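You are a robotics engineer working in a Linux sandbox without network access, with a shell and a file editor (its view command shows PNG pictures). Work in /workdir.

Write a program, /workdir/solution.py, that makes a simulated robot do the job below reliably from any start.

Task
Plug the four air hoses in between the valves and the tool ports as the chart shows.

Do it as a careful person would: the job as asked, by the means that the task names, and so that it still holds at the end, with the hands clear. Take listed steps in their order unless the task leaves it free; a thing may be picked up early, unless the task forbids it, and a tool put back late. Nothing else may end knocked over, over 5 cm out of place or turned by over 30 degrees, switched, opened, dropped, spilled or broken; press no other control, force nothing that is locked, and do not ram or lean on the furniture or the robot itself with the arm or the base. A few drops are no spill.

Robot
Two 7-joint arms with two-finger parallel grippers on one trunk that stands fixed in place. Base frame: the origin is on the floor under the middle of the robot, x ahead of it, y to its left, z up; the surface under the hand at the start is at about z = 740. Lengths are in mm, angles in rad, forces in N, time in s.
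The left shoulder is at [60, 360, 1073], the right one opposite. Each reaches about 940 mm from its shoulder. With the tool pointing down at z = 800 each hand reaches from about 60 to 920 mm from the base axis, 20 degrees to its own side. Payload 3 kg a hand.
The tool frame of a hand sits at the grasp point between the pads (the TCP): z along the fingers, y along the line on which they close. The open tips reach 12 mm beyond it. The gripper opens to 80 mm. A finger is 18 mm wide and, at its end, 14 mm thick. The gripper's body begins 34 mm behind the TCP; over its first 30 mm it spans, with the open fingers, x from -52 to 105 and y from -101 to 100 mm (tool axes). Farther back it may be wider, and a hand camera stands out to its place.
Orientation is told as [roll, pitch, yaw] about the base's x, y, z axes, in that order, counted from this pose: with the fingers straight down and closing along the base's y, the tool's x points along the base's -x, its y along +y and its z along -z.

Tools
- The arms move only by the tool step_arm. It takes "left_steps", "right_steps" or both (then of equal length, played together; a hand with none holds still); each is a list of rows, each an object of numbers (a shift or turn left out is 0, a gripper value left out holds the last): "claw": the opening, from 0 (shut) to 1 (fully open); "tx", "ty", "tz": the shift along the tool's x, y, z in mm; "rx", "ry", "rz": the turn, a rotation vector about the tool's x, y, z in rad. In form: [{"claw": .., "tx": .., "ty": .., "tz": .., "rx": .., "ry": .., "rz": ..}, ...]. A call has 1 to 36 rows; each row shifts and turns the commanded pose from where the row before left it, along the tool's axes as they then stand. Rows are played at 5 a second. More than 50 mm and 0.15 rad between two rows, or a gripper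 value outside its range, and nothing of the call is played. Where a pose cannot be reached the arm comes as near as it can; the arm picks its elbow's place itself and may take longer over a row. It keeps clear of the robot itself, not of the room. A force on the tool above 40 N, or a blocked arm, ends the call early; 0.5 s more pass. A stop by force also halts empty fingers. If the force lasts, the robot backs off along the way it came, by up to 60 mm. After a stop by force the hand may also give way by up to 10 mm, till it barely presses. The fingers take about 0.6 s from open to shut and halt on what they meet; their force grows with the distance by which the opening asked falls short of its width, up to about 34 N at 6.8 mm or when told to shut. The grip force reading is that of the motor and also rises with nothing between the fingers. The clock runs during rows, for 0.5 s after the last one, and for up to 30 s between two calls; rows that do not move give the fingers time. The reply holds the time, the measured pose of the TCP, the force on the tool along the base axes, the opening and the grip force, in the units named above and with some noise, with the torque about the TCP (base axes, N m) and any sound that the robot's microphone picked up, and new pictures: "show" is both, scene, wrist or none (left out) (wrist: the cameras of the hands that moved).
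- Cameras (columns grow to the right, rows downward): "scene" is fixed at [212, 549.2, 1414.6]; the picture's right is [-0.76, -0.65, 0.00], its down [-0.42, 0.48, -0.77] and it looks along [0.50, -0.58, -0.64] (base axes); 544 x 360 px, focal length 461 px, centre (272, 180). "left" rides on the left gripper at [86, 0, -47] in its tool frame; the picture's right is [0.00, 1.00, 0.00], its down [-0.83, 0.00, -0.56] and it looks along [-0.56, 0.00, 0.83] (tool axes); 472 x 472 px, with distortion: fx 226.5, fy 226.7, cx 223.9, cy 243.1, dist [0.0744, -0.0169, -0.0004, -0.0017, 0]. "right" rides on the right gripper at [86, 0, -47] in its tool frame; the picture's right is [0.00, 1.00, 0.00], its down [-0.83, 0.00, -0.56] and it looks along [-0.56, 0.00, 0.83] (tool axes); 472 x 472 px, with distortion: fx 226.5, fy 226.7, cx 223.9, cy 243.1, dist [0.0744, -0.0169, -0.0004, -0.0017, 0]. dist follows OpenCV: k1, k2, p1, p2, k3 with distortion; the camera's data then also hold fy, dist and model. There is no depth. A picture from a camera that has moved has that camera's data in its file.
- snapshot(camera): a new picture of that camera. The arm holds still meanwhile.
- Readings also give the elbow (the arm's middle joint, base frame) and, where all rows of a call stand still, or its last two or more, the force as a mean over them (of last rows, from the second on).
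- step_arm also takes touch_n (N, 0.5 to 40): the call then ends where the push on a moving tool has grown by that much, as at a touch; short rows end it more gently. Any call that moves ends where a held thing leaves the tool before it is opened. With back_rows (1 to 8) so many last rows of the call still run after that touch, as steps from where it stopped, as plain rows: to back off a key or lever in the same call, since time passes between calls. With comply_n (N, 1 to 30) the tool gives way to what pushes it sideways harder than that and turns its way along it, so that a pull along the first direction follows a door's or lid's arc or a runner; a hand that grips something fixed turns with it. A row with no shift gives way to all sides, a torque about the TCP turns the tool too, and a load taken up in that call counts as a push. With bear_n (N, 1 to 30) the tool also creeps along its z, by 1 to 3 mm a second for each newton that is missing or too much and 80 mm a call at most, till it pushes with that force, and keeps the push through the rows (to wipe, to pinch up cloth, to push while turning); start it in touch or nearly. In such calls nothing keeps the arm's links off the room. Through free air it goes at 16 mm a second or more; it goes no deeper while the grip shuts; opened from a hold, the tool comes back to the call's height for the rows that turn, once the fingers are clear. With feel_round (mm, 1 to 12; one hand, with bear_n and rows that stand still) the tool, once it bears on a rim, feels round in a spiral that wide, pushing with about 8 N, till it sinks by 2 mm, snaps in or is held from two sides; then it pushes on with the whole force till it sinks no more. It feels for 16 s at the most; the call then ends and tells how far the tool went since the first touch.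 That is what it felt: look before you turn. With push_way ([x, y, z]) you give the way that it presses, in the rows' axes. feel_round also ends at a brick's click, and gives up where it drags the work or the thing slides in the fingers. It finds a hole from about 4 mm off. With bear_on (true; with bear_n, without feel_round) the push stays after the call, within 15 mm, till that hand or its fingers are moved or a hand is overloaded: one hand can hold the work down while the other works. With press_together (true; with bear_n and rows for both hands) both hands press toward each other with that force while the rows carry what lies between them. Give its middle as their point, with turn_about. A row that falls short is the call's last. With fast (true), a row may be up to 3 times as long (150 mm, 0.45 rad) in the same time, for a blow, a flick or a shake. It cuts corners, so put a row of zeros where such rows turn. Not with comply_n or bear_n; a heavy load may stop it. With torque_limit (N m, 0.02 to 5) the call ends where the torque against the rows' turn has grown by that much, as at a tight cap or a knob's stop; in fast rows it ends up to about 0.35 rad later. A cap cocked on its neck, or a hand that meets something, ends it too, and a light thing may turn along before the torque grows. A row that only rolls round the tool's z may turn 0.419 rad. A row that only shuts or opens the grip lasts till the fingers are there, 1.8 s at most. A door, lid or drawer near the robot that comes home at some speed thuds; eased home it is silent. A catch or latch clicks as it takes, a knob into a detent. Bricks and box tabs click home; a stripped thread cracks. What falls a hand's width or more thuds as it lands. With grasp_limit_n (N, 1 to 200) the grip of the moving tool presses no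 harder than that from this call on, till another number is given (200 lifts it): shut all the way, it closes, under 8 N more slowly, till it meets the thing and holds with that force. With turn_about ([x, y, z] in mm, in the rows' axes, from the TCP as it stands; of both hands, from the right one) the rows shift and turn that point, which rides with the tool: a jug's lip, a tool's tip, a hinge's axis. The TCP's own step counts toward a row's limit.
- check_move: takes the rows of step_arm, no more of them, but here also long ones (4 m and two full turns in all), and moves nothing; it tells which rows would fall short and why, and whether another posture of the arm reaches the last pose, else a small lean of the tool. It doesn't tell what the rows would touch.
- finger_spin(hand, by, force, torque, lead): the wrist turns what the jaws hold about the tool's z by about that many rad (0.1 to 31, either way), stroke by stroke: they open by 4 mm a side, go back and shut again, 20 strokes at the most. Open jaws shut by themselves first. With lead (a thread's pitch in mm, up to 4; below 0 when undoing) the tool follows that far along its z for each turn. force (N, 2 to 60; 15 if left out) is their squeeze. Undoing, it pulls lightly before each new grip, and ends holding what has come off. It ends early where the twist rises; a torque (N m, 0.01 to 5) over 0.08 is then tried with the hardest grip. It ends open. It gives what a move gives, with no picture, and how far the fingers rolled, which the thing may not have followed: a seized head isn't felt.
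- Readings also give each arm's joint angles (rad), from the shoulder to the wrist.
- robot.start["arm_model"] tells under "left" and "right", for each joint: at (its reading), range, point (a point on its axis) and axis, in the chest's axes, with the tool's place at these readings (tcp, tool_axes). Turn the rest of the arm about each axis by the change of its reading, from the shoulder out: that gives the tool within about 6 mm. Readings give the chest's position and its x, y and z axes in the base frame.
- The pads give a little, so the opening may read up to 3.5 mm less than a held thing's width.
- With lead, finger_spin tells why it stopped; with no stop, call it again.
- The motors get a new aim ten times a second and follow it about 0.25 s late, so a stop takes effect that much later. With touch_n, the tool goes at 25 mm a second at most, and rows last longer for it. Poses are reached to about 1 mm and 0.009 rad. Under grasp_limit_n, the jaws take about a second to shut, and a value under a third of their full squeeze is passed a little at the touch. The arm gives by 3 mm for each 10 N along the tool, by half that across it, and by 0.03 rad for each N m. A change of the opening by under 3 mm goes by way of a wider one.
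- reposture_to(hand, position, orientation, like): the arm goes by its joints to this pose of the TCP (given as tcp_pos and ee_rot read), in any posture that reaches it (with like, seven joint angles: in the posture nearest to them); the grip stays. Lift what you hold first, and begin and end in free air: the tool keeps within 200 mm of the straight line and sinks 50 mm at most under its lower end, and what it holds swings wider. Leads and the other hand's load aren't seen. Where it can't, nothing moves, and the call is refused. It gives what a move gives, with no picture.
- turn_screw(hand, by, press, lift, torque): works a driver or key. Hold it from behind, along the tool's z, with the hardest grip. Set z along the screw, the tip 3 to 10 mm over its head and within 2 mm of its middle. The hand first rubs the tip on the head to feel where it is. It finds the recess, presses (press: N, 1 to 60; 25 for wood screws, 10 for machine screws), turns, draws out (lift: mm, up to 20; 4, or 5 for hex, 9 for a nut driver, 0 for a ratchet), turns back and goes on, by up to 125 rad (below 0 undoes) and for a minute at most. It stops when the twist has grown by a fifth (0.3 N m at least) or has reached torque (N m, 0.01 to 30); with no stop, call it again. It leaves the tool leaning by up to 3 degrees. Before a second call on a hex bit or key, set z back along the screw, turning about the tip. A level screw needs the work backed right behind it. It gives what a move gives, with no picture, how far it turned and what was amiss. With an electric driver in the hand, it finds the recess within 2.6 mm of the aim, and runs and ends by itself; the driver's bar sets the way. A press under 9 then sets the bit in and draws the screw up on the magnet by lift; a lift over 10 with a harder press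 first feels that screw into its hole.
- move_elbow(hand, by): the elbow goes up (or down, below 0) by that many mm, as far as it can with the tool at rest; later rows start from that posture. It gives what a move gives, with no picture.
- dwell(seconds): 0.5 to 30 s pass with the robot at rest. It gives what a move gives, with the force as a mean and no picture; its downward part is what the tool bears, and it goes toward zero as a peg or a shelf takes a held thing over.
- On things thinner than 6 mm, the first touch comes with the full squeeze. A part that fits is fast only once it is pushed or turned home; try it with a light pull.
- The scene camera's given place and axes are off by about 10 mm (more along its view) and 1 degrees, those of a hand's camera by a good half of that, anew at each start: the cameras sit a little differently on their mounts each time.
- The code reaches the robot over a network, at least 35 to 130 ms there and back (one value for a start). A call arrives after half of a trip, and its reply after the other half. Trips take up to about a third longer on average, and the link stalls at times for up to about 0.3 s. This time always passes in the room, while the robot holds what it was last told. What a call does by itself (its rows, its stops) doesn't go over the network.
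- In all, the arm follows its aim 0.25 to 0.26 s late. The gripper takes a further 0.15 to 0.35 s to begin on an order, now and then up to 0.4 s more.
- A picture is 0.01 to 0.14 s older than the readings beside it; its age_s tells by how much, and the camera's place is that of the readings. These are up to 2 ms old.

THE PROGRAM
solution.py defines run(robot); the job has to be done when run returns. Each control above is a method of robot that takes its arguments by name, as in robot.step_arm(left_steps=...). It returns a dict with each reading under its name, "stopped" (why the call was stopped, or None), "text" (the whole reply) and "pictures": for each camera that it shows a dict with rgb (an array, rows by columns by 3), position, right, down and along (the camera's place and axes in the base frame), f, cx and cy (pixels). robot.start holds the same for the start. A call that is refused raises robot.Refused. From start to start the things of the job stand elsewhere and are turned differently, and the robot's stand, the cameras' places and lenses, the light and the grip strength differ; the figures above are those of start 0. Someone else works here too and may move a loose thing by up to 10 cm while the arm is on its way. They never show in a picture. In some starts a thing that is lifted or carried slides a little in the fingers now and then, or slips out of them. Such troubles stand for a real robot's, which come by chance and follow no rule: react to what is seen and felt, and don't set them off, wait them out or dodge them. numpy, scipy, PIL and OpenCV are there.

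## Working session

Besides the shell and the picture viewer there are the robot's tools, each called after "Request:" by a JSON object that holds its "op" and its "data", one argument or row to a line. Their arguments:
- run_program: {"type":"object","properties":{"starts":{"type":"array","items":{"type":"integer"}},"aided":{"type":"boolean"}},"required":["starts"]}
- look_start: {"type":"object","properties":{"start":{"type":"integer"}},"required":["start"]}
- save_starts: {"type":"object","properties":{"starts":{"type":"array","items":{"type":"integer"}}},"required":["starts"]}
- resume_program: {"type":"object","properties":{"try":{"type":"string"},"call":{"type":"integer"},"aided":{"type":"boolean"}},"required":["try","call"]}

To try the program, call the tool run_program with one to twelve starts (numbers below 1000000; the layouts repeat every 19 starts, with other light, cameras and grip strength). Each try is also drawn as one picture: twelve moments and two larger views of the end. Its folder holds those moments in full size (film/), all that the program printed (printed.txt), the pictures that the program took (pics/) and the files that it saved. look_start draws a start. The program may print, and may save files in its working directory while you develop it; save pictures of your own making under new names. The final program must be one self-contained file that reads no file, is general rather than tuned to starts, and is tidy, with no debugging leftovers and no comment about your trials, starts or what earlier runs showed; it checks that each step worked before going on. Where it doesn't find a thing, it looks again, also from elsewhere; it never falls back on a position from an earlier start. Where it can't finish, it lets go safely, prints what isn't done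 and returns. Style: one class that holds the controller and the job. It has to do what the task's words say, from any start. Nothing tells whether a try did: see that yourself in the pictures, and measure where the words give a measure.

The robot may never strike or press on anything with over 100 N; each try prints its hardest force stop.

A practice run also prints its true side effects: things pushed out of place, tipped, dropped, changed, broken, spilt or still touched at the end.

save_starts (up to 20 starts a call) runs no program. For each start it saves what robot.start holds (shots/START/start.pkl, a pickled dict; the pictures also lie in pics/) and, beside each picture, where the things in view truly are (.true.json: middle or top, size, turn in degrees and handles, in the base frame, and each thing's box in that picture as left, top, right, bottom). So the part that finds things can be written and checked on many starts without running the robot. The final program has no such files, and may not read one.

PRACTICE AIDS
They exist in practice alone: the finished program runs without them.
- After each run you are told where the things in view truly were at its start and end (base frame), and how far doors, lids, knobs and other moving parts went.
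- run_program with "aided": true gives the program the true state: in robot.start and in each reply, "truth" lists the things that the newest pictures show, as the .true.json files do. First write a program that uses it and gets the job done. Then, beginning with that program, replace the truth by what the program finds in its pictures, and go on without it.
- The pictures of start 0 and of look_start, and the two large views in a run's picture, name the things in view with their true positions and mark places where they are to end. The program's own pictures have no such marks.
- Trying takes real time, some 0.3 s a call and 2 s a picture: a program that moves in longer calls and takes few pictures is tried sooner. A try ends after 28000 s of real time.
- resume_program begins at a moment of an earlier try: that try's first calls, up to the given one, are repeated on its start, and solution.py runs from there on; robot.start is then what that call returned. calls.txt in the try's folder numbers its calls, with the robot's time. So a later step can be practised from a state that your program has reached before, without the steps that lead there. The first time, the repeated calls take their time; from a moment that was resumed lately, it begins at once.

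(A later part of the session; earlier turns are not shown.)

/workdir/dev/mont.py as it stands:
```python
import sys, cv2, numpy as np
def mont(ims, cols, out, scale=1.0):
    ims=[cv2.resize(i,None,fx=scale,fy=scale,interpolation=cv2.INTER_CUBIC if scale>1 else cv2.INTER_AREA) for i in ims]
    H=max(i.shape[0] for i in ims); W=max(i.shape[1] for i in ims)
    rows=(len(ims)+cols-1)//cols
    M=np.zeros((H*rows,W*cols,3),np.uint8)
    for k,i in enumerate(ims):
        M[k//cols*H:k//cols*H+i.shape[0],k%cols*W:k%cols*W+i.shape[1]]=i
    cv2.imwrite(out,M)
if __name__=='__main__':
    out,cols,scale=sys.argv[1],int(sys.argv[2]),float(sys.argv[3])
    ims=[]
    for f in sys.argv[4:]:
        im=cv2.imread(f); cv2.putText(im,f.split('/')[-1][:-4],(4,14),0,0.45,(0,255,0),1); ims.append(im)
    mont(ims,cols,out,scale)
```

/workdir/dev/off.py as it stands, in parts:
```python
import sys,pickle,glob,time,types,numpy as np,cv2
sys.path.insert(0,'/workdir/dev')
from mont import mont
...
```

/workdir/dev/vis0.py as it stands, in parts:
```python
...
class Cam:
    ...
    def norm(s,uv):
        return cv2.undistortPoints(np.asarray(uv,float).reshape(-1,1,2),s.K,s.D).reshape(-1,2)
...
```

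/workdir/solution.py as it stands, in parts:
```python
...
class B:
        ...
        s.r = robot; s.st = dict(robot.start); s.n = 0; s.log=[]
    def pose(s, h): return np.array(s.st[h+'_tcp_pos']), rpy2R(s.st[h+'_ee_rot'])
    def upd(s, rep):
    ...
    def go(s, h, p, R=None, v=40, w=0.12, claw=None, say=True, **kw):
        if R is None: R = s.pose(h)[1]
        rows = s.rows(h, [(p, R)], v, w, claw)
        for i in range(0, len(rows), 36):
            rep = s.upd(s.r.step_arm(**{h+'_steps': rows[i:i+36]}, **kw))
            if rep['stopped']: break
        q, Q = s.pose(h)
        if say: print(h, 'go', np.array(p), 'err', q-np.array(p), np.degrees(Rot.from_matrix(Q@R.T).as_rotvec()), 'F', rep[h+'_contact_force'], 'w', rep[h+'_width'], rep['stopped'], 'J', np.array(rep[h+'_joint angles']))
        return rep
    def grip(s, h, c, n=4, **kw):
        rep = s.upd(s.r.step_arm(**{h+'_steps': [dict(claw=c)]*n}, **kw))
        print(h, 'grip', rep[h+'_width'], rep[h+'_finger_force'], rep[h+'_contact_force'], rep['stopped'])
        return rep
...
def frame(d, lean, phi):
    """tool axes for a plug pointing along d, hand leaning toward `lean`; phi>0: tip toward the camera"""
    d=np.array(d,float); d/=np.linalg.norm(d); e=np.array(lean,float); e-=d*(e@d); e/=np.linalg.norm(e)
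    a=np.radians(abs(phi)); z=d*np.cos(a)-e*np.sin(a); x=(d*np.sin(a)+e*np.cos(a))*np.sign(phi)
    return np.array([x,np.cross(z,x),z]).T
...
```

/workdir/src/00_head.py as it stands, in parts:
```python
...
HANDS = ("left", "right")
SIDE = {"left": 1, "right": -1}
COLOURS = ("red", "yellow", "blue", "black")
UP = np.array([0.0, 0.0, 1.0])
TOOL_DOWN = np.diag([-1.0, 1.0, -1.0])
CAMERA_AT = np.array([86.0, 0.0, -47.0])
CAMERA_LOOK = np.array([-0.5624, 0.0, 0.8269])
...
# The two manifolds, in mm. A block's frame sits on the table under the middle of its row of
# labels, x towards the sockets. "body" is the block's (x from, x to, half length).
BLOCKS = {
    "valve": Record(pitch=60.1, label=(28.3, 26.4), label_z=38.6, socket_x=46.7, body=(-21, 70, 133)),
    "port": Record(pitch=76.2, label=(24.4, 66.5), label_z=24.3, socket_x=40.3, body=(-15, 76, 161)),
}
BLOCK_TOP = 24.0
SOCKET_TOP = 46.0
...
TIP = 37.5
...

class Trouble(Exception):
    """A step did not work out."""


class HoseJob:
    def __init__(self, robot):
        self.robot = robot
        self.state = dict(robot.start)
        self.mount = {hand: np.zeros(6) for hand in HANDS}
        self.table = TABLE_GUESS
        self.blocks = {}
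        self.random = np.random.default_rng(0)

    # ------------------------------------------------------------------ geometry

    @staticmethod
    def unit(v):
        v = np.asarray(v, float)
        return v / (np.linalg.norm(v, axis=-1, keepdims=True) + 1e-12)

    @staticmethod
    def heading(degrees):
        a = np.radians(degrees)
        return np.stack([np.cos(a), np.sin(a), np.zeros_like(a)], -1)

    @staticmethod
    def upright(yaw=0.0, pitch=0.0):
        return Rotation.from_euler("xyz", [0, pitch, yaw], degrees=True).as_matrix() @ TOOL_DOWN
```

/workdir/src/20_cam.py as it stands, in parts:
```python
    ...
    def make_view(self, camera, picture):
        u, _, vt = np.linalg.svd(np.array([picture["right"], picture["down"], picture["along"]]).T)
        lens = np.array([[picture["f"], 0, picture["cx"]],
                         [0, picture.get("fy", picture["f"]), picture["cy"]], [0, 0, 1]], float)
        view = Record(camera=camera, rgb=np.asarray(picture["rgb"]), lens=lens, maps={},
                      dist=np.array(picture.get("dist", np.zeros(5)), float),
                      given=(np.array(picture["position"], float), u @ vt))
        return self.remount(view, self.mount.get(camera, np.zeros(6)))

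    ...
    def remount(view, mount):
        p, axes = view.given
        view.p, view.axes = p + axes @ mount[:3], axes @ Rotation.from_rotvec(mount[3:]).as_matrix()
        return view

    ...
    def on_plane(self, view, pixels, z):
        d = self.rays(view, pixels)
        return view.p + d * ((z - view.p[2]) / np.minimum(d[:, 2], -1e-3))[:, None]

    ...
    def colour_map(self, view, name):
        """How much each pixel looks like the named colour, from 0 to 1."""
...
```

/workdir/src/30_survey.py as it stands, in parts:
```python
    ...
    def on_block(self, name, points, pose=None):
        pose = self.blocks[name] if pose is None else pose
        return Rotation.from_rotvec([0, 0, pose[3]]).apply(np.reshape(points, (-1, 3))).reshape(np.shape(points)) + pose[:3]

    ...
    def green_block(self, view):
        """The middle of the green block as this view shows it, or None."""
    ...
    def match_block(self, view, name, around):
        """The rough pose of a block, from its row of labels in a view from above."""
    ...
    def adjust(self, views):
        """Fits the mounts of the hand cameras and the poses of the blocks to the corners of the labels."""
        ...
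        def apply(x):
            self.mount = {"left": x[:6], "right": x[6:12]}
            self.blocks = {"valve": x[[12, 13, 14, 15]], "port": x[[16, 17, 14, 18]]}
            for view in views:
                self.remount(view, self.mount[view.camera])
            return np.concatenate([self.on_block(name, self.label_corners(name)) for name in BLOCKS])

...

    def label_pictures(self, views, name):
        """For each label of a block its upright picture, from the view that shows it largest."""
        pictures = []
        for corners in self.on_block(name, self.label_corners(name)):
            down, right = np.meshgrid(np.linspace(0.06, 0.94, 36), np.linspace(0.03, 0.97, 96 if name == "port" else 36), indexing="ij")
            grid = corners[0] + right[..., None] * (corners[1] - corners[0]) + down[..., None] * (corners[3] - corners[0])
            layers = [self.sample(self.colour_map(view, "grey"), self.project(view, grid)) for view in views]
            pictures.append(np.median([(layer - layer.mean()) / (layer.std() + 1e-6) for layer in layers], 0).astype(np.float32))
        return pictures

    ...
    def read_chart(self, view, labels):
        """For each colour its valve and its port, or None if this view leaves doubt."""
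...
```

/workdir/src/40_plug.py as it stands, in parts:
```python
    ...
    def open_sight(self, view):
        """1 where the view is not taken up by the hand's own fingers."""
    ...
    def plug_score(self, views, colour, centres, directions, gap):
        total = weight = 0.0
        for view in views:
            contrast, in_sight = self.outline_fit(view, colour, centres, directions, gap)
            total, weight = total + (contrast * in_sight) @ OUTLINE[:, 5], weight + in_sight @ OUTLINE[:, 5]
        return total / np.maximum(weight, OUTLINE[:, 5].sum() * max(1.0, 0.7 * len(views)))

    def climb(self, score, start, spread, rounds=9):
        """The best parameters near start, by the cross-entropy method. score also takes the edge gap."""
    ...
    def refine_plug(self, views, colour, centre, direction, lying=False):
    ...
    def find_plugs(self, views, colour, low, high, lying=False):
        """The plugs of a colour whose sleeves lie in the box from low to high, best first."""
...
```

```bash
cd /workdir; python - <<'E'
s=open('src/00_head.py').read()
a=s.index('    @staticmethod\n    def upright')
s=s[:a]+'''    def frame(self, direction, side, angle):
        """Tool axes that hold a plug at this angle to the fingers, with the camera on that side of it."""
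        side, a = self.unit(side - direction * (side @ direction)), np.radians(angle)
        x, z = direction * np.sin(a) + side * np.cos(a), direction * np.cos(a) - side * np.sin(a)
        return np.array([x, np.cross(z, x), z]).T

    def leaning(self, azimuth, tilt):
        """Tool axes with the camera towards the azimuth and the hand tilted that way."""
        return self.frame(-UP, self.heading(azimuth), tilt)

    @staticmethod
    def azimuth(axes):
        """Where the camera of a hand stands, 180 being towards the robot."""
        _, _, z, w = Rotation.from_matrix(axes @ TOOL_DOWN).as_quat(canonical=True)
        return 180 + np.degrees(2 * np.arctan2(z, w))

'''
s=s.replace('''

class Trouble''','''
GRIP_ANGLE = 48.0
OPENING = 36.0

# The hand without its fingers, as boxes in the tool frame: middle, half size, turn about y.
HAND = (((0, 0, -42), (20, 101, 8), 0), ((0, 0, -78), (29, 101, 28), 0), ((-40, 0, -60), (12, 21, 22), 0),
        ((88.5, 0, -59.5), (12, 15, 15), -39), ((52, 0, -77), (27, 5, 5), -25), ((0, 0, -180), (48, 48, 75), 0))


class Trouble''')
s=s.replace("        self.random =","        self.seated = {}\n        self.free_end = {}\n        self.lying = {}\n        self.random =")
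open('src/00_head.py','w').write(s)
s=open('src/20_cam.py').read()
s=s.replace('''        return self.remount(view, self.mount.get''','''        if camera in HANDS:
            view.tool, view.width = self.pose(camera), self.state[camera + "_width"]
        return self.remount(view, self.mount.get''')
open('src/20_cam.py','w').write(s)
E
cat > src/10_move.py <<'E'
    # ------------------------------------------------------------------ what is in the way

    def ground(self, points, margin=0.0):
        """The height of the table, the blocks and the seated plugs, grown sideways by the margin."""
        height = np.zeros(points.shape[:-1])
        for name, pose in self.blocks.items():
            block, (c, s) = BLOCKS[name], (np.cos(pose[3]), np.sin(pose[3]))
            dx, dy = points[..., 0] - pose[0], points[..., 1] - pose[1]
            x, y = c * dx + s * dy, c * dy - s * dx
            slot = np.clip(np.round(1.5 - y / block.pitch), 0, 3).astype(int)
            beside = abs(y - (1.5 - slot) * block.pitch) - margin
            tops = np.array([SOCKET_TOP + 34 * ((name, i) in self.seated) for i in range(4)])
            body = (x > block.body[0] - margin) & (x < block.body[1] + margin) & (abs(y) < block.body[2] + margin)
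            fitting = (abs(x - block.fitting[0]) < block.fitting[1] + margin) & (beside < block.fitting[1])
            socket = np.hypot(x - block.socket_x, beside + margin) < 10.5 + margin
            height = np.max([height, BLOCK_TOP * body, block.fitting[2] * fitting, tops[slot] * socket], 0)
        return self.table + height

    def soft_things(self, held=None):
        """Points on the hoses: x, y, z, radius, and how bad it is to touch them."""
        things = [np.zeros((0, 5))] + [points for colour, points in self.lying.items() if colour != held]
        t = np.linspace(0, 1, 36)[:, None]
        for colour in COLOURS:
            ends = [(self.socket(*key) + 34 * UP, UP) for key, owner in self.seated.items() if owner == colour]
            if len(ends) == 1 and colour in self.free_end:
                plug = self.free_end[colour]
                ends.append((plug.centre - 10 * plug.direction, -plug.direction))
            if ends:
                (a, out_a), (b, out_b) = ends[0], ends[-1]
                arch = ((1 - t) ** 3 * a + 3 * (1 - t) ** 2 * t * (a + 235 * out_a)
                        + 3 * (1 - t) * t * t * (b + 235 * out_b) + t ** 3 * b)
                arch = np.c_[arch, 3 + 40 * t * (1 - t), np.full(len(t), 0.08)]
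                things.append(arch[:6] if colour == held else arch)
        return np.concatenate(things)

    @staticmethod
    def hand_boxes(width, load=()):
        fingers = [box for side in (-1, 1) for box in (((0, side * (width / 2 + 7), -1), (9, 7, 13), 0),
                                                       ((0, side * (width / 2 + 14), -25), (10, 11, 10), 0))]
        return [(np.array(middle, float), np.array(half, float), Rotation.from_euler("y", turn, degrees=True).as_matrix())
                for middle, half, turn in (*fingers, *HAND, *load)]

    def hand_points(self, boxes):
        """Points on the boxes, each with the room that it needs below it."""
        points = []
        for index, (middle, half, axes) in enumerate(boxes):
            spacing = 24 if half.min() > 40 else 13 if half.max() > 30 else 8
            grid = np.stack(np.meshgrid(*(np.linspace(-h, h, int(2 * h / spacing) + 2) for h in half)), -1).reshape(-1, 3)
            skin = grid[np.isclose(abs(grid), half).any(1)]
            points.append(np.c_[middle + skin @ axes.T, np.full(len(skin), -1.0 if index in (0, 2) else 3.0)])
        return np.concatenate(points)

    def crowding(self, poses, width, margin=0.0, load=(), held=None):
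        """For each pose of a hand how badly it runs into things; 0 where it is clear of all."""
        places, axes = np.array([p for p, _ in poses]), np.array([r for _, r in poses])
        boxes = self.hand_boxes(width, load)
        skin = self.hand_points(boxes)
        points = places[:, None] + skin[:, :3] @ axes.transpose(0, 2, 1)
        lack = skin[:, 3] + margin + self.ground(points, 2 + margin) - points[..., 2]
        cost = np.clip(lack, 0, 8).max(1) * 3
        soft = self.soft_things(held)
        soft = soft[(abs(soft[:, :3] - places.mean(0)) < np.ptp(places, axis=0) + 280).all(1)]
        local, gap = (soft[:, :3] - places[:, None]) @ axes, np.inf
        for middle, half, turn in boxes:
            gap = np.minimum(gap, np.linalg.norm(np.maximum(abs((local - middle) @ turn) - half, 0), axis=2))
        return cost + np.clip(soft[:, 3] + margin - gap, 0, None) @ soft[:, 4]

    # ------------------------------------------------------------------ moving

    def pose(self, hand):
        return (np.array(self.state[hand + "_tcp_pos"], float),
                Rotation.from_euler("xyz", self.state[hand + "_ee_rot"]).as_matrix() @ TOOL_DOWN)

    @staticmethod
    def poses_along(way, step, turn):
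        poses = [way[0]]
        for (p, axes), (goal, goal_axes) in zip(way, way[1:]):
            spin = Rotation.from_matrix(axes.T @ goal_axes).as_rotvec()
            count = int(max(np.linalg.norm(goal - p) / step, np.linalg.norm(spin) / turn)) + 1
            parts = np.arange(1, count + 1)[:, None] / count
            poses += zip(p + parts * (goal - p), axes @ Rotation.from_rotvec(parts * spin).as_matrix())
        return poses

    def rows(self, hand, way, step, turn):
        poses = self.poses_along([self.pose(hand), *way], step, turn)
        return [dict(zip(("tx", "ty", "tz", "rx", "ry", "rz"),
                         map(float, [*(goal - p) @ axes, *Rotation.from_matrix(axes.T @ goal_axes).as_rotvec()])))
                for (p, axes), (goal, goal_axes) in zip(poses, poses[1:])]

    def play(self, hand, rows, **options):
        for first in range(0, len(rows), 36):
            reply = self.robot.step_arm(**{hand + "_steps": rows[first:first + 36]}, **options)
            self.state.update(reply)
            if reply["stopped"]:
                break
        return reply

    def reachable(self, hand, way):
        try:
            return "every row is in reach" in self.robot.check_move(**{hand + "_steps": self.rows(hand, way, 150, 0.5)})["text"]
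        except self.robot.Refused:
            return False

    def miss(self, hand, pose):
        """How far the hand is from a pose, in mm; a degree counts as one."""
        p, axes = self.pose(hand)
        return np.linalg.norm(p - pose[0]) + np.degrees(Rotation.from_matrix(axes.T @ pose[1]).magnitude())

    def move(self, hand, way, step=40.0, turn=0.13, **options):
        reply = self.play(hand, self.rows(hand, way, step, turn), **options)
        if reply["stopped"] or self.miss(hand, way[-1]) > 15:
            raise Trouble(f"the {hand} hand did not get to its goal ({reply['stopped'] or 'out of reach'})")

    def creep(self, hand, goal, axes=None, touch=6.0, step=5.0):
        """Moves slowly to a pose; False if it touches something first."""
        pose = (goal, self.pose(hand)[1] if axes is None else axes)
        for _ in range(2):
            if self.play(hand, self.rows(hand, [pose], step, 0.05), touch_n=touch)["stopped"]:
                return False
            if self.miss(hand, pose) < 1.2:
                break
        return self.miss(hand, pose) < 6

    def set_opening(self, hand, width):
        if width == 0 or abs(self.state[hand + "_width"] - width) > 2:
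            self.play(hand, [{"claw": width / 80}] + [{}] * 2)
        return self.state[hand + "_width"]

    def route(self, hand, goal, onward=(), load=(), held=None, heights=(0, 70, 200), limit=6.0):
        """A clear way to the goal that the arm can follow, or None. It backs out, swings round and comes in."""
        start, width = self.pose(hand), self.state[hand + "_width"]
        halves = [Rotation.from_matrix(axes @ TOOL_DOWN).as_quat(canonical=True) for _, axes in (start, goal)]
        middle = ((start[0] + goal[0]) / 2, Rotation.from_quat(halves[0] + halves[1]).as_matrix() @ TOOL_DOWN)
        ways = []
        for outs, rise in itertools.product(itertools.product((0, 60, 130), repeat=3), heights):
            level = max(start[0][2], goal[0][2]) + rise if rise or load else 0
            way = [start] + [(np.r_[(p + out * self.heading(self.azimuth(axes)))[:2], max(p[2], level)], axes)
                             for out, (p, axes) in zip(outs, (start, middle, goal))] + [goal]
            ways.append((sum(np.linalg.norm(b[0] - a[0]) for a, b in zip(way, way[1:])), way))
        floor = max(self.crowding([start, goal], width, 8.0, load, held))
        rated, checks = [], 0
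        for length, way in sorted(ways, key=lambda item: item[0]):
            poses = self.poses_along(way, 25, 0.2)
            cost = max(self.crowding(poses, width, 0.0, load, held)) + 0.1 * max(
                0, max(self.crowding(poses, width, 8.0, load, held)) - floor)
            if cost < 0.2 and checks < 8:
                checks += 1
                if self.reachable(hand, [*way[1:], *onward]):
                    return way[1:]
            else:
                rated.append((cost + 0.004 * length, way))
        for cost, way in sorted(rated, key=lambda item: item[0])[:6]:
            if cost < limit and self.reachable(hand, [*way[1:], *onward]):
                return way[1:]
        return None

    def rest(self, hand):
        pose = (np.array([470.0, SIDE[hand] * 430.0, self.table + 310]), TOOL_DOWN)
        if self.miss(hand, pose) < 10:
            return
        way = self.route(hand, pose, limit=40.0)
        if way:
            self.move(hand, way)
        try:
            self.state.update(self.robot.reposture_to(hand=hand, position=pose[0].tolist(), orientation=[0.0, 0.0, 0.0],
                                                      like=list(self.robot.start[hand + "_joint angles"])))
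        except self.robot.Refused:
            pass

    def use(self, hand):
        """Gets the other hand out of the way."""
        self.rest(HANDS[hand == "left"])

    def snap(self, hand):
        self.play(hand, [{}] * 2)
        reply = self.robot.snapshot(camera=hand)
        self.state.update(reply)
        return self.make_view(hand, reply["pictures"][hand])

    def look(self, hand, target, stances, count):
        """Views of the target from the first stances (azimuth, tilt, distance) that the hand can take."""
        self.use(hand)
        views = []
        for azimuth, tilt, distance in stances:
            axes = self.leaning(azimuth, tilt)
            pose = (target - axes @ (CAMERA_AT + distance * CAMERA_LOOK), axes)
            if len(views) < count and abs(azimuth - 180) < 125 and self.crowding([pose], self.state[hand + "_width"], 10.0)[0] < 0.5:
                way = self.route(hand, pose)
                if way:
                    self.move(hand, way)
                    views.append(self.snap(hand))
        return views

E
python - <<'E'
s=open('/workdir/src/00_head.py').read()
s=s.replace("body=(-21, 70, 133)),","body=(-21, 70, 133), fitting=(0, 18, 38.6)),").replace("body=(-15, 76, 161)),","body=(-15, 76, 161), fitting=(86, 10, 22)),")
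s=s.replace('''x towards the sockets. "body" is the block's (x from, x to, half length).''','''x towards the sockets. "body" is the block's (x from, x to, half length), "fitting" the
# (x, half width, height) of the solenoid or nipple that goes with each socket.''')
open('/workdir/src/00_head.py','w').write(s)
E
cat >> src/30_survey.py <<'E'
    def find_green_block(self):
        for camera, picture in self.robot.start["pictures"].items():
            middle = self.green_block(self.make_view(camera, picture))
            if middle is not None:
                return middle
        for hand, y in itertools.product(HANDS, (50, 300)):
            for view in self.look(hand, np.array([730.0, SIDE[hand] * y, self.table]), [(180, -10, 380)], 1):
                middle = self.green_block(view)
                if middle is not None:
                    return middle
        raise Trouble("the tool ports were not found")

    def survey(self):
        """Finds the blocks and the true places of the hand cameras, and reads the chart."""
        target, views = self.find_green_block() + [-40, 0, 6], []
        for further in (0, 35, -25):
            for hand in HANDS:
                turn = SIDE[hand] * (1 + further / 150)
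                views += self.look(hand, target, [(180, -5, 300 + further), (180 + 35 * turn, 0, 280 + further),
                                                  (180 - 65 * turn, 0, 270 + further), (180, 25, 270 + further)], 4)
            for name in BLOCKS:
                self.blocks[name] = max((self.match_block(view, name, target) for view in views[::4]), key=lambda fit: fit[0])[1]
            if self.adjust(views):
                break
            self.blocks = {}
        else:
            raise Trouble("the blocks were not found")
        labels = {name: self.label_pictures(views, name) for name in BLOCKS}
        for hand, y, turn, distance in (("right", 0, 0, 430), ("left", 120, 0, 400), ("right", -120, 0, 400),
                                        ("left", 300, -15, 430), ("right", -300, 15, 430), ("left", 0, -25, 340)):
            for view in self.look(hand, self.on_block("port", [300, y, 130]), [(180 + turn, 35, distance)], 1):
                self.chart = self.read_chart(view, labels)
                if self.chart:
                    return
        raise Trouble("the chart could not be read")

E
cat >> src/40_plug.py <<'E'
    def held_plug(self, hand, grip):
        """How the plug sits in the fingers now, given how it last did."""
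        view, (p, axes) = self.snap(hand), self.pose(hand)

        def place(x):
            return x[:, :3], self.unit(np.c_[np.sin(x[:, 3]), x[:, 4], np.cos(x[:, 3])])

        def score(x, gap):
            centres, directions = place(x)
            return (self.plug_score([view], grip.colour, p + centres @ axes.T, directions @ axes.T, gap)
                    - 0.01 * x[:, 1] ** 2 - 10 * x[:, 4] ** 2)

        x = self.climb(score, np.r_[grip.centre, np.radians(grip.angle), 0], [3, 0.5, 3, 0.15, 0.015], 14)
        (centre,), (direction,) = place(x[None])
        return Record(colour=grip.colour, centre=centre, direction=direction, angle=np.degrees(x[3]), score=score(x[None], 1.0)[0])

    def hose_points(self, views, colour):
        """Points of a hose that lies on the table, as soft_things gives them."""
        first = views[0]
        pixels = np.argwhere(self.colour_map(first, colour) * self.open_sight(first) > 0.6)[:, ::-1]
        points = self.on_plane(first, pixels, self.table + 6) if len(pixels) else np.zeros((0, 3))
        points = points[np.unique(np.round(points / 5), axis=0, return_index=True)[1]]
        points = points[(self.ground(points, 8) < self.table + 1) & (np.linalg.norm(points - first.p, axis=1) < 500)]
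        return np.c_[points, np.tile([4.0, 0.15], (len(points), 1))]

E
cat > src/50_hands.py <<'E'
    # ------------------------------------------------------------------ taking and plugging in

    def grasp_options(self, plug, angles, leans=(0,)):
        """Ways to take a plug by its sleeve, with how crowded each is."""
        options, level = [], abs(plug.direction[2]) < 0.7
        first = self.unit(UP - plug.direction * plug.direction[2] if level else np.cross([0, 1, 0], plug.direction))
        for roll, angle, lean in itertools.product((0, -12, 12, -25, 25) if level else range(0, 360, 10), angles, leans):
            side = Rotation.from_rotvec(plug.direction * np.radians(roll)).apply(first)
            direction = plug.direction * np.cos(np.radians(lean)) + side * np.sin(np.radians(lean))
            centre, axes = plug.centre + TIP * (plug.direction - direction), self.frame(direction, side, angle)
            p = centre - 3.5 * direction + (5.0 if angle > 70 else 6.5) * self.unit(side - direction * (side @ direction))
            lowest = p[2] + 12 * axes[2, 2] - 9 * abs(axes[2, 0]) - (OPENING / 2 + 14) * abs(axes[2, 1])
            lift = max(0.0, self.table - lowest)
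            if axes[2, 2] < -0.45 and abs(self.azimuth(axes) - 180) < 125 and lift < 3.5:
                options += [Record(plug=plug, pose=(p + lift * UP, axes), angle=angle, width=width, low=lowest < self.table + 2,
                                   cost=extra + 0.06 * lean + 0.5 * lift + (0.03 * abs(roll) if level else 0))
                            for width, extra in ((OPENING, 0.0), (26.0, 0.7))]
        for width in (OPENING, 26.0):
            chosen = [option for option in options if option.width == width]
            poses = [(option.pose[0] - back * option.pose[1][:, 2], option.pose[1]) for option in chosen for back in (0, 22, 50)]
            if poses:
                crowded = self.crowding(poses, width, held=None if level else plug.colour).reshape(-1, 3).max(1)
                for option, cost in zip(chosen, crowded):
                    option.cost += cost
        return options

    def take(self, hand, option):
        """Takes the plug as planned. Returns how it sits in the fingers, or None if the arm cannot get there."""
        plug, (p, axes) = option.plug, option.pose
        self.use(hand)
        self.set_opening(hand, option.width)
        way = self.route(hand, (p - 50 * axes[:, 2], axes), onward=[option.pose])
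        if way is None:
            return None
        self.move(hand, way, step=30)
        view = self.snap(hand)
        now = self.refine_plug([*plug.views, view, view], plug.colour, plug.centre, plug.direction, plug.lying)
        if (self.plug_score([view], plug.colour, now.centre[None], now.direction[None], 1.5)[0] < 0.33
                or np.linalg.norm(now.centre - plug.centre) > 7):
            raise Trouble(f"the {plug.colour} plug is no longer where it was")
        p = p + (now.centre - plug.centre) * [1, 1, not option.low]
        if not self.creep(hand, p - 6 * axes[:, 2] + 2 * option.low * UP, axes, step=10):
            raise Trouble(f"the hand touched something on its way to the {plug.colour} plug")
        self.creep(hand, p + 3 * option.low * UP, axes, touch=4, step=2)
        if option.low and not self.creep(hand, p - 1.5 * UP, axes, touch=3, step=0.7):
            self.play(hand, self.rows(hand, [(self.pose(hand)[0] + 0.5 * UP, axes)], 1, 0.1))
        if not 12 < self.set_opening(hand, 0) < 19.5:
            raise Trouble(f"the fingers missed the {plug.colour} plug")
        p, axes = self.pose(hand)
        a = np.radians(option.angle)
        direction, side = np.array([np.sin(a), 0, np.cos(a)]), np.array([np.cos(a), 0, -np.sin(a)])
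        centre = (now.centre - p) @ axes * [1, 0, 1] if plug.lying else 3.5 * direction - 6.5 * side
        return Record(colour=plug.colour, centre=centre, direction=direction, angle=option.angle)

    def let_go(self, hand, width=27.0):
        self.set_opening(hand, width)
        p, axes = self.pose(hand)
        self.creep(hand, p - 55 * axes[:, 2], touch=10, step=10)

    def upright_pose(self, grip, tip, azimuth):
        """The pose of the hand that holds the plug upright with its tip there."""
        axes = self.leaning(azimuth, grip.angle)
        return tip - axes @ (grip.centre + TIP * grip.direction), axes

    def press(self, hand, force, way, rows, **options):
        return self.play(hand, [{}] * rows, bear_n=force, push_way=(way @ self.pose(hand)[1]).tolist(), **options)

    def plug_in(self, hand, grip, key, azimuth):
        """From above the socket: feels the plug into it, presses it home and tries it with a light pull."""
        mouth = self.socket(*key)
        for shift in (0, 5, -5, 0):
            self.held_plug(hand, grip)
            aim = mouth + shift * self.heading(azimuth)
            self.creep(hand, *self.upright_pose(grip, aim + 4 * UP, azimuth), touch=4, step=4)
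            rim = self.upright_pose(grip, aim, azimuth)[0]
            self.press(hand, 5, -UP, 4, feel_round=5)
            if rim[2] - self.pose(hand)[0][2] > 3:
                self.press(hand, 16, -UP, 8)
                home = self.pose(hand)[0]
                self.press(hand, 4, UP, 6)
                if self.pose(hand)[0][2] - home[2] < 5:
                    self.press(hand, 2, -UP, 4)
                    self.seated[key] = grip.colour
                    return
            self.creep(hand, np.r_[self.pose(hand)[0][:2], rim[2] + 10])
        raise Trouble(f"the {grip.colour} plug did not go into its socket")

E
cat > dev/hook.py <<'E'


import pickle, time, traceback
np.set_printoptions(precision=1, suppress=True, linewidth=200)


class Dev(HoseJob):
    def __init__(s, robot):
        super().__init__(robot); s.log = []; s.tag = ''; s.t0 = time.time(); s.checks = 0; s.calls = 0
    def say(s, *a): print(f'[{s.state["clock"]:.0f}]', *a)
    def tplugs(s, col):
        return [(t['centre'], t['yaw'], t['tilt']) for t in s.state.get('truth', []) if t['name'] == col + ' hose plug']
    def snap(s, hand):
        v = super().snap(hand)
        import inspect
        s.log.append(dict(name=inspect.stack()[1].function + '/' + inspect.stack()[2].function, tag=s.tag, cam=hand, pic=s.state['pictures'][hand], st={k: x for k, x in s.state.items() if k not in ('pictures', 'arm_model')}, seated=dict(s.seated)))
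        v.index = len(s.log) - 1
        return v
    def reachable(s, hand, way):
        ok = super().reachable(hand, way); s.checks += 1
        return ok
    def play(s, hand, rows, **o):
        r = super().play(hand, rows, **o); s.calls += 1
        if 'bear_n' in o or r['stopped'] or r.get('heard'):
            s.say('   ', hand, {k: v for k, v in o.items() if k != 'push_way'}, s.pose(hand)[0], 'F', r[hand + '_contact_force'], r.get('heard') or '', (r['stopped'] or '')[:75])
        return r
    def held_plug(s, hand, grip):
        g = super().held_plug(hand, grip); p, R = s.pose(hand); s.log[-1]['grip'] = vars(grip)
        T = s.tplugs(grip.colour); msg = ''
        if T:
            c, yaw, tilt = min(T, key=lambda t: np.linalg.norm(t[0] - p)); msg = f'true mid {(np.array(c) - p) @ R} tilt {tilt}'
        s.say('   held', f'#{len(s.log)-1} w={s.state[hand + "_width"]} prior mid', grip.centre + 13.5 * grip.direction, round(grip.angle), 'fit', g.centre + 13.5 * g.direction, round(g.angle), f's={g.score:.2f}', msg)
        return g
    def scene(s):
        s.state.update(s.robot.snapshot(camera='scene'))
    def dump(s):
        pickle.dump(dict(log=s.log, mount=s.mount, blocks=s.blocks, table=s.table), open('log.pkl', 'wb'))
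        print('real', round(time.time() - s.t0), 'calls', s.calls, 'checks', s.checks, 'views', len(s.log))
E
cat > dev/x1.py <<'E'
    def lying_plugs(s, hand, colour):
        sg = SIDE[hand]; T = s.on_block('port', [0, sg * 330, 5])
        V = s.look(hand, T, [(180, -15, 340), (180 - sg * 40, -10, 330)], 2)
        for c in COLOURS:
            if c not in s.seated.values(): s.lying[c] = s.hose_points(V, c)
        P = [p for p in s.find_plugs(V, colour, T - [190, 200, -3], T + [180, 200, 18], True) if p.score > .45]
        for p in P: p.views = V; p.lying = True; s.say('plug', p.centre, p.direction, round(p.score, 2))
        return P
    def drag(s, hand, colour):
        P = s.lying_plugs(hand, colour)
        o = min((o for p in P for o in s.grasp_options(p, (90,))), key=lambda o: o.cost); s.say('drag', o.pose[0], o.cost)
        g = s.take(hand, o); p, R = s.pose(hand)
        spot = s.on_block('valve', [15, SIDE[hand] * 320, 0]); R1 = s.leaning(180, 0)
        s.move(hand, [(p + 30 * UP, R), (np.r_[spot[:2], p[2] + 30], R1), (np.r_[spot[:2], p[2] + 4], R1)], step=15)
        s.creep(hand, np.r_[spot[:2], p[2]], touch=3, step=1); s.let_go(hand, 36)
    def first(s, hand, colour, side, key, az, shift):
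        P = s.lying_plugs(hand, colour)
        a, b = P[:2]
        if np.cross(a.direction, b.centre - a.centre)[2] * side < 0: a, b = b, a
        o = min(s.grasp_options(a, (48,)), key=lambda o: o.cost); s.say('pick', o.pose[0], o.cost)
        g = s.take(hand, o); s.lying.pop(colour); s.held_plug(hand, g)
        p, R = s.pose(hand); R1 = s.leaning(s.azimuth(R), g.angle)
        s.move(hand, [(p + 30 * UP, R), (p + 110 * UP, R1), (p + 180 * UP, R1)], step=15, turn=.1); s.held_plug(hand, g); s.say(s.tplugs(colour))
        mouth = s.socket(*key); load = [((0, 0, 0), (10, 10, 45), 48), ((40, side * 76, 36), (14, 14, 60), 48)]
        way = s.route(hand, s.upright_pose(g, mouth + 105 * UP + shift, az), load=load, heights=(0,), held=colour)
        s.move(hand, way, step=20, turn=.1); s.held_plug(hand, g); s.say('above', s.tplugs(colour))
        s.move(hand, [s.upright_pose(g, mouth + 40 * UP + shift, az)], step=8); s.held_plug(hand, g); s.say('landed', s.tplugs(colour))
        s.creep(hand, *s.upright_pose(g, mouth + 14 * UP, az))
        s.plug_in(hand, g, key, az); s.let_go(hand); s.snap(hand); s.say('released', s.tplugs(colour)); s.scene()
        return mouth + 60 * s.heading(az + 90 * side)
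    def second(s, hand, colour, near, az0, key, az):
        T = np.r_[near[:2], s.table + 55]
        V = s.look(hand, T, [(az0 + d, 22, 220) for d in (0, -30, 30, -55, 55)], 3)
        P = s.find_plugs(V, colour, T - [80, 80, 45], T + [80, 80, 40])
        for p in P: s.say('plug', p.centre + 13.5 * p.direction, p.direction.round(2).tolist(), round(p.score, 2))
        s.say(s.tplugs(colour))
        p = [p for p in P if all(np.linalg.norm((p.centre - s.socket(*k))[:2]) > 10 for k in s.seated)][0]; p.views = V; p.lying = False
        s.free_end[colour] = p
        O = sorted(s.grasp_options(p, (48,), (0, 8, 16)), key=lambda o: o.cost + abs(s.azimuth(o.pose[1]) - az0) / 40)
        for o in O[:4]: s.say('  opt', round(s.azimuth(o.pose[1])), round(np.degrees(np.arccos(-o.pose[1][2, 2]))), o.width, round(o.cost, 1))
        for o in O[:6]:
            g = s.take(hand, o)
            if g: break
        s.held_plug(hand, g); p, R = s.pose(hand)
        mouth = s.socket(*key)
        up = s.upright_pose(g, np.r_[(p + R @ (g.centre + TIP * g.direction))[:2], mouth[2] + 25], s.azimuth(R))
        s.move(hand, [(p + 15 * UP, R), up], step=8); s.held_plug(hand, g)
        way = s.route(hand, s.upright_pose(g, mouth + 25 * UP, az), load=[((-25, 0, -12), (8, 8, 60), 48)], heights=(0, 30), held=colour, limit=12)
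        s.say('way', way and [w[0] for w in way])
        s.move(hand, way, step=12, turn=.08); s.scene()
        s.creep(hand, *s.upright_pose(g, mouth + 14 * UP, az))
        s.plug_in(hand, g, key, az); s.let_go(hand); s.snap(hand); s.say('released', s.tplugs(colour)); s.scene()


def run(robot):
    s = Dev(robot)
    try:
        s.survey(); s.say(s.chart, s.table); print(repr((s.mount, s.blocks)).replace('\n', ''))
        s.drag('right', 'blue')
        n = s.first('right', 'blue', 1, ('valve', 0), 280, np.array([10, 0, 0]))
        s.second('right', 'blue', n, 270, ('port', 1), 260)
        s.drag('right', 'black')
        n = s.first('right', 'black', 1, ('valve', 3), 270, np.array([10, 0, 0]))
        s.second('right', 'black', n, 270, ('port', 2), 265)
    except Exception:
        print(traceback.format_exc()[-900:])
    s.dump()
E
cat > dev/mk.sh <<'E'
#!/bin/bash
cd /workdir; cat src/*.py dev/hook.py "$@" > solution.py; python -c "import ast;ast.parse(open('solution.py').read())"
E
chmod +x dev/mk.sh; dev/mk.sh dev/x1.py
```

```text
(no output)
```

Request:
{"op": "run_program", "data": {
  "starts": [0],
  "aided": true
}}

```text
start 0: the program ran to its end; ended at 75 s after 62 calls; force stops 1, the hardest at 40 N; side effects: ah blue a is still touched; ah blue b is still touched; picture: runs/013_start0/film.png
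truly, at the start (base frame, mm): blue air hose middle [722.0, -226.0, 762.0]; blue hose plug middle [600.0, -240.0, 748.0], turned -65.0 degrees; blue hose plug middle [623.0, -291.0, 748.0], turned -66.0 degrees; red air hose middle [784.0, 363.0, 744.0]; red hose plug middle [660.0, 347.0, 748.0], turned -70.0 degrees; red hose plug middle [680.0, 295.0, 748.0], turned -70.0 degrees; yellow air hose middle [788.0, 187.0, 744.0]; yellow hose plug middle [667.0, 218.0, 748.0], turned -91.0 degrees; yellow hose plug middle [666.0, 162.0, 748.0], turned -91.0 degrees; black air hose middle [843.0, -272.0, 744.0]; black hose plug middle [720.0, -253.0, 748.0], turned -86.0 degrees; black hose plug middle [724.0, -309.0, 748.0], turned -86.0 degrees
truly, at the end (base frame, mm): blue air hose middle [726.0, -385.0, 764.0]; blue hose plug middle [606.0, -368.0, 764.0], turned -90.0 degrees; blue hose plug middle [624.0, -349.0, 748.0], turned -110.0 degrees; red air hose middle [784.0, 363.0, 744.0]; red hose plug middle [660.0, 347.0, 748.0], turned -70.0 degrees; red hose plug middle [680.0, 295.0, 748.0], turned -70.0 degrees; yellow air hose middle [788.0, 187.0, 744.0]; yellow hose plug middle [667.0, 218.0, 748.0], turned -91.0 degrees; yellow hose plug middle [666.0, 162.0, 748.0], turned -91.0 degrees; black air hose middle [835.0, -323.0, 744.0]; black hose plug middle [711.0, -255.0, 748.0], turned -102.0 degrees; black hose plug middle [734.0, -424.0, 748.0], turned -59.0 degrees
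[47] {'red': {'valve': 1, 'port': 0}, 'yellow': {'valve': 2, 'port': 3}, 'blue': {'valve': 0, 'port': 1}, 'black': {'valve': 3, 'port': 2}} 740.0190018527353
({'left': array([ 5.9, -6.8,  4.4,  0. ,  0. ,  0. ]), 'right': array([2.1, 0.2, 6.3, 0. , 0. , 0. ])}, {'valve': array([605.8, -49.6, 740. ,  -0. ]), 'port': array([724.4, -49.7, 740. ,  -0. ])})
[56] plug [ 611.3 -233.8  748. ] [-0.9 -0.4 -0. ] 0.7
[56] plug [ 634.9 -285.3  748.2] [-0.9 -0.4 -0.1] 0.69
[56] drag [ 614.4 -232.5  753.1] 0.0
[69]     right {'touch_n': 3} [ 614.4 -232.2  752.7] F [1.3, 0.1, 1.2]  stopped in row 7 (right hand): the force on the tool changed by as much as 
[75]     right {} [ 623.2 -367.8  767.9] F [0.1, -0.4, 1.7]  stopped in row 15 (right hand): the force on the tool passed its limit at 4
Traceback (most recent call last):
  File "solution.py", line 888, in run
    s.drag('right', 'blue')
    ~~~~~~^^^^^^^^^^^^^^^^^
  File "solution.py", line 843, in drag
    s.move(hand, [(p + 30 * UP, R), (np.r_[spot[:2], p[2] + 30], R1), (np.r_[spot[:2], p[2] + 4], R1)], step=15)
    ~~~~~~^^^^^^^^^^^^^^^^^^^^^^^^^^^^^^^^^^^^^^^^^^^^^^^^^^^^^^^^^^^^^^^^^^^^^^^^^^^^^^^^^^^^^^^^^^^^^^^^^^^^^^
  File "solution.py", line 205, in move
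    raise Trouble(f"the {hand} hand did not get to its goal ({reply['stopped'] or 'out of reach'})")
<run_path>.Trouble: the right hand did not get to its goal (stopped in row 15 (right hand): the force on the tool passed its limit at 40 N (the readings are from after the stop); the commanded pose is now the measured one)

real 51 calls 34 checks 14 views 12
```

View /workdir/runs/013_start0/film.png

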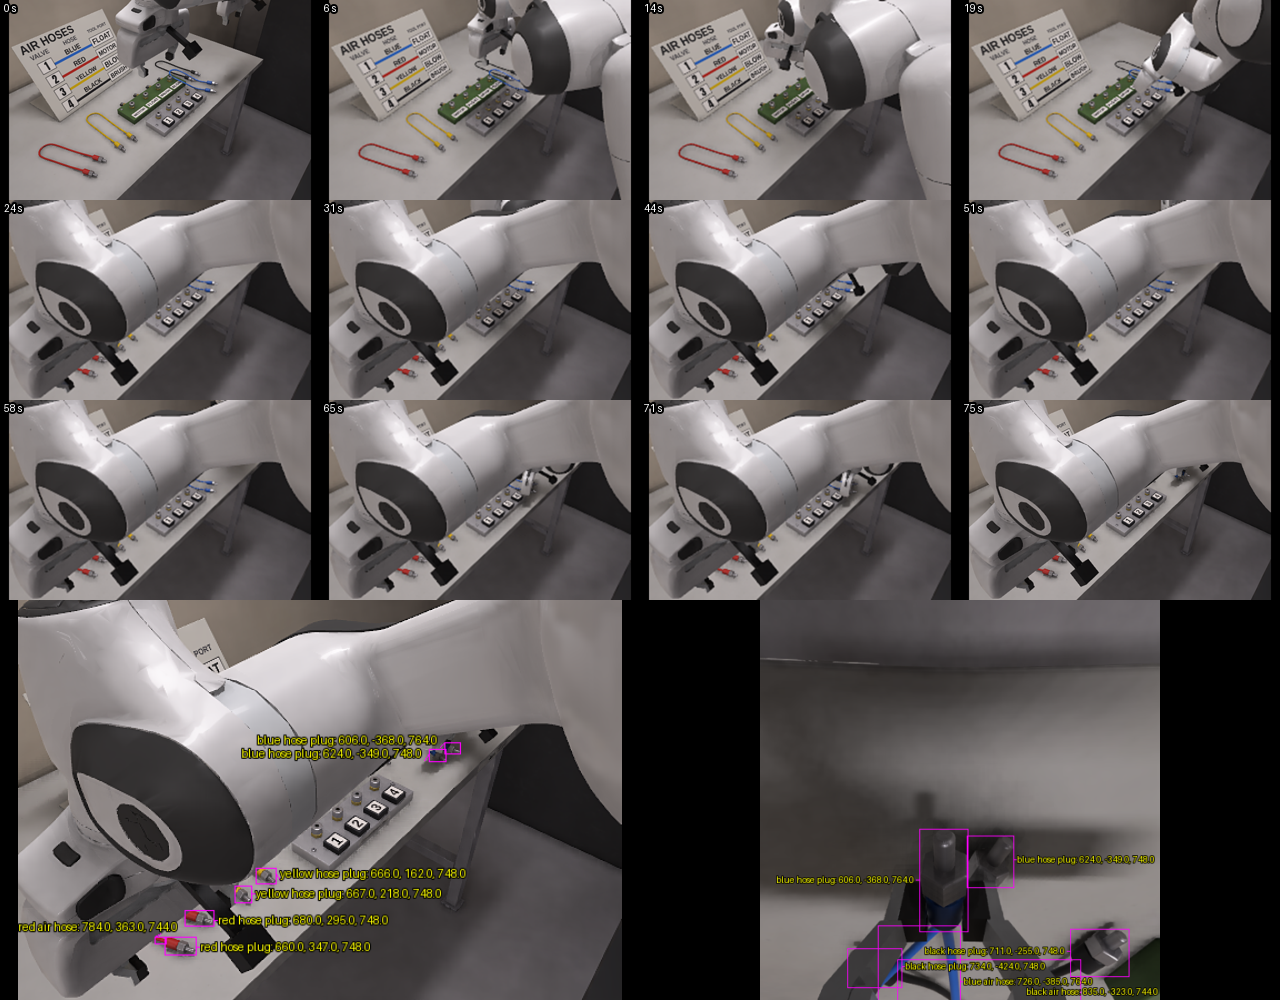

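```bash
cd /workdir; python - <<'E'
s=open('src/10_move.py').read()
s=s.replace("np.array([470.0, SIDE[hand] * 430.0, self.table + 310])","np.array([290.0, SIDE[hand] * 580.0, self.table + 230])")
open('src/10_move.py','w').write(s)
s=open('dev/x1.py').read()
a=s.index("        o = min((o for p in P"); b=s.index("    def first")
s=s[:a]+'''        a, b = P[:2]
        if np.cross(a.direction, b.centre - a.centre)[2] * side < 0: a, b = b, a
        o = min(s.grasp_options(a, (90,)), key=lambda o: o.cost); s.say('drag', o.pose[0], o.cost)
        g = s.take(hand, o); p, R = s.pose(hand)
        spot = np.array([630, SIDE[hand] * max(abs(p[1]), 285)]); R1 = s.leaning(180, 0)
        s.move(hand, [(p + 25 * UP, R), (np.r_[spot[:2], p[2] + 25], R1)], step=15)
        s.creep(hand, np.r_[spot[:2], p[2]], touch=3, step=3); s.let_go(hand, 36)
'''+s[b:]
s=s.replace("def drag(s, hand, colour)","def drag(s, hand, colour, side)").replace("(40, side * 76, 36)","(40, -side * 76, 36)")
a=s.index("        s.drag('right', 'blue')"); b=s.index("    except Exception")
s=s[:a]+'''        n = s.first('right', 'blue', -1, ('port', 1), 265, np.array([15, 0, 0]))
        s.second('right', 'blue', n, 270, ('valve', 0), 280)
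        s.drag('right', 'black', 1)
        n = s.first('right', 'black', 1, ('valve', 3), 270, np.array([10, 0, 0]))
        s.second('right', 'black', n, 270, ('port', 2), 265)
'''+s[b:]
open('dev/x1.py','w').write(s)
E
dev/mk.sh dev/x1.py
```

```text
(no output)
```

Request:
{"op": "run_program", "data": {
  "starts": [0],
  "aided": true
}}

```text
start 0: the program ran to its end; ended at 132 s after 105 calls; force stops 0; side effects: ah blue hose is still touched; picture: runs/014_start0/film.png
truly, at the start (base frame, mm): blue air hose middle [722.0, -226.0, 762.0]; blue hose plug middle [600.0, -240.0, 748.0], turned -65.0 degrees; blue hose plug middle [623.0, -291.0, 748.0], turned -66.0 degrees; red air hose middle [784.0, 363.0, 744.0]; red hose plug middle [660.0, 347.0, 748.0], turned -70.0 degrees; red hose plug middle [680.0, 295.0, 748.0], turned -70.0 degrees; yellow air hose middle [788.0, 187.0, 744.0]; yellow hose plug middle [667.0, 218.0, 748.0], turned -91.0 degrees; yellow hose plug middle [666.0, 162.0, 748.0], turned -91.0 degrees; black air hose middle [843.0, -272.0, 744.0]; black hose plug middle [720.0, -253.0, 748.0], turned -86.0 degrees; black hose plug middle [724.0, -309.0, 748.0], turned -86.0 degrees
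truly, at the end (base frame, mm): blue air hose middle [729.0, 10.0, 905.0]; blue hose plug middle [728.0, -8.0, 785.0], turned -10.0 degrees; blue hose plug middle [764.0, -12.0, 796.0], turned 5.0 degrees; red air hose middle [784.0, 363.0, 744.0]; red hose plug middle [660.0, 347.0, 748.0], turned -70.0 degrees; red hose plug middle [680.0, 295.0, 748.0], turned -70.0 degrees; yellow air hose middle [788.0, 187.0, 744.0]; yellow hose plug middle [667.0, 218.0, 748.0], turned -91.0 degrees; yellow hose plug middle [666.0, 162.0, 748.0], turned -91.0 degrees; black air hose middle [843.0, -272.0, 744.0]; black hose plug middle [720.0, -253.0, 748.0], turned -86.0 degrees; black hose plug middle [724.0, -309.0, 748.0], turned -86.0 degrees; hose chart middle [1041.0, 81.0, 873.0], turned -85.0 degrees
valve': array([605.7, -50.1, 739.9,   0. ]), 'port': array([724.4, -49.8, 739.9,   0. ])})
[59] plug [ 634.9 -285.4  748.3] [-0.9 -0.3 -0.1] 0.71
[59] plug [ 611.2 -233.8  748.3] [-0.9 -0.4 -0. ] 0.69
[59] plug [ 700.9 -186.5  762.2] [0.7 0.7 0. ] 0.45
[59] pick [ 637.8 -284.3  755. ] 0.0
[72]     right {'touch_n': 3} [ 638.3 -284.9  755.2] F [0.0, 0.7, 0.1]  stopped in row 6 (right hand): the force on the tool changed by as much as 
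[75]    held #12 w=14.9 prior mid [ 9.3  0.  15.2] 48 fit [11.1 -1.6 14.4] 53 s=0.33 true mid [ 8.4 -0.3 16.1] tilt 91
[82]    held #13 w=14.5 prior mid [ 9.3  0.  15.2] 48 fit [ 7.6 -0.7 16.3] 56 s=0.42 true mid [ 9.5 -0.3 15.1] tilt 10
[82] [([621.0, -249.0, 865.0], -62.0, 15), ([644.0, -283.0, 918.0], -63.0, 10)]
[88]    held #14 w=14.5 prior mid [ 9.3  0.  15.2] 48 fit [12.7 -1.8 14.7] 57 s=0.34 true mid [ 8.8  0.1 17.4] tilt 6
[88] above [([736.0, -20.0, 862.0], 1.0, 14), ([780.0, -10.0, 914.0], 4.0, 6)]
[91]    held #15 w=14.5 prior mid [ 9.3  0.  15.2] 48 fit [ 8.3 -2.  17.3] 52 s=0.35 true mid [ 9.4  0.4 16.6] tilt 6
[91] landed [([736.0, -17.0, 798.0], -2.0, 14), ([779.0, -10.0, 849.0], 4.0, 6)]
[95]    held #16 w=14.5 prior mid [ 9.3  0.  15.2] 48 fit [ 9.9 -1.6 16.8] 50 s=0.38 true mid [ 8.6  0.5 17.9] tilt 2
[101]     right {'bear_n': 5, 'feel_round': 5} [763.2 -18.9 820.8] F [0.7, 0.0, -1.9]  stopped in row 4 (right hand): it sank and bears again, or is held from two
[103]     right {'bear_n': 16} [763.6 -19.3 814.3] F [-6.3, -2.4, 15.8] snap 
[105]     right {'bear_n': 4} [763.4 -19.  814.6] F [0.9, -0.4, -7.0]  
[106]     right {'bear_n': 2} [763.5 -19.1 814.6] F [-3.2, -1.3, 1.2]  
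[112] released [([730.0, -18.0, 788.0], 5.0, 12), ([764.0, -11.0, 796.0], 5.0, 2)]
[123] plug [765.3 -11.3 795.7] [-0.01, -0.07, -1.0] 0.78
[123] plug [734.9 -14.1 782.6] [0.06, -0.22, -0.97] 0.61
[123] [([735.0, -18.0, 788.0], 6.0, 1), ([764.0, -12.0, 796.0], 5.0, 1)]
[123]   opt 204 41 36.0 0.5
[123]   opt 204 41 26.0 1.2
[123]   opt 173 39 36.0 6.8
[123]   opt 173 39 26.0 7.5
Traceback (most recent call last):
  File "solution.py", line 891, in run
    s.second('right', 'blue', n, 270, ('valve', 0), 280)
    ~~~~~~~~^^^^^^^^^^^^^^^^^^^^^^^^^^^^^^^^^^^^^^^^^^^^
  File "solution.py", line 873, in second
    g = s.take(hand, o)
  File "solution.py", line 744, in take
    raise Trouble(f"the {plug.colour} plug is no longer where it was")
<run_path>.Trouble: the blue plug is no longer where it was

real 106 calls 61 checks 19 views 22
```

```bash
cd /workdir
cat > dev/lv.py <<'E'
import sys,pickle; sys.path.insert(0,'/workdir/dev')
from mont import *
D=pickle.load(open(f'/workdir/runs/{sys.argv[1]}/log.pkl','rb')); L=D['log']
I=[int(a) for a in sys.argv[2:]]
if not I:
    for i,l in enumerate(L): print(i,l['name'],l['cam'],l['st']['clock'],l['tag'])
else:
    ims=[]
    for i in I:
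        im=np.ascontiguousarray(L[i]['pic']['rgb'][::-1,::-1,::-1]); cv2.putText(im,str(i),(4,16),0,.6,(0,255,0),2); ims.append(im)
    mont(ims,min(len(ims),4 if len(ims)>6 else 3),'/workdir/tmp/m.png',0.8 if len(ims)>3 else 1)
E
python dev/lv.py 014_start0 13 15 17 18 19 20 21; ls runs/014_start0/pics | grep scene.png
```

```text
000_scene.png
104_scene.png
```

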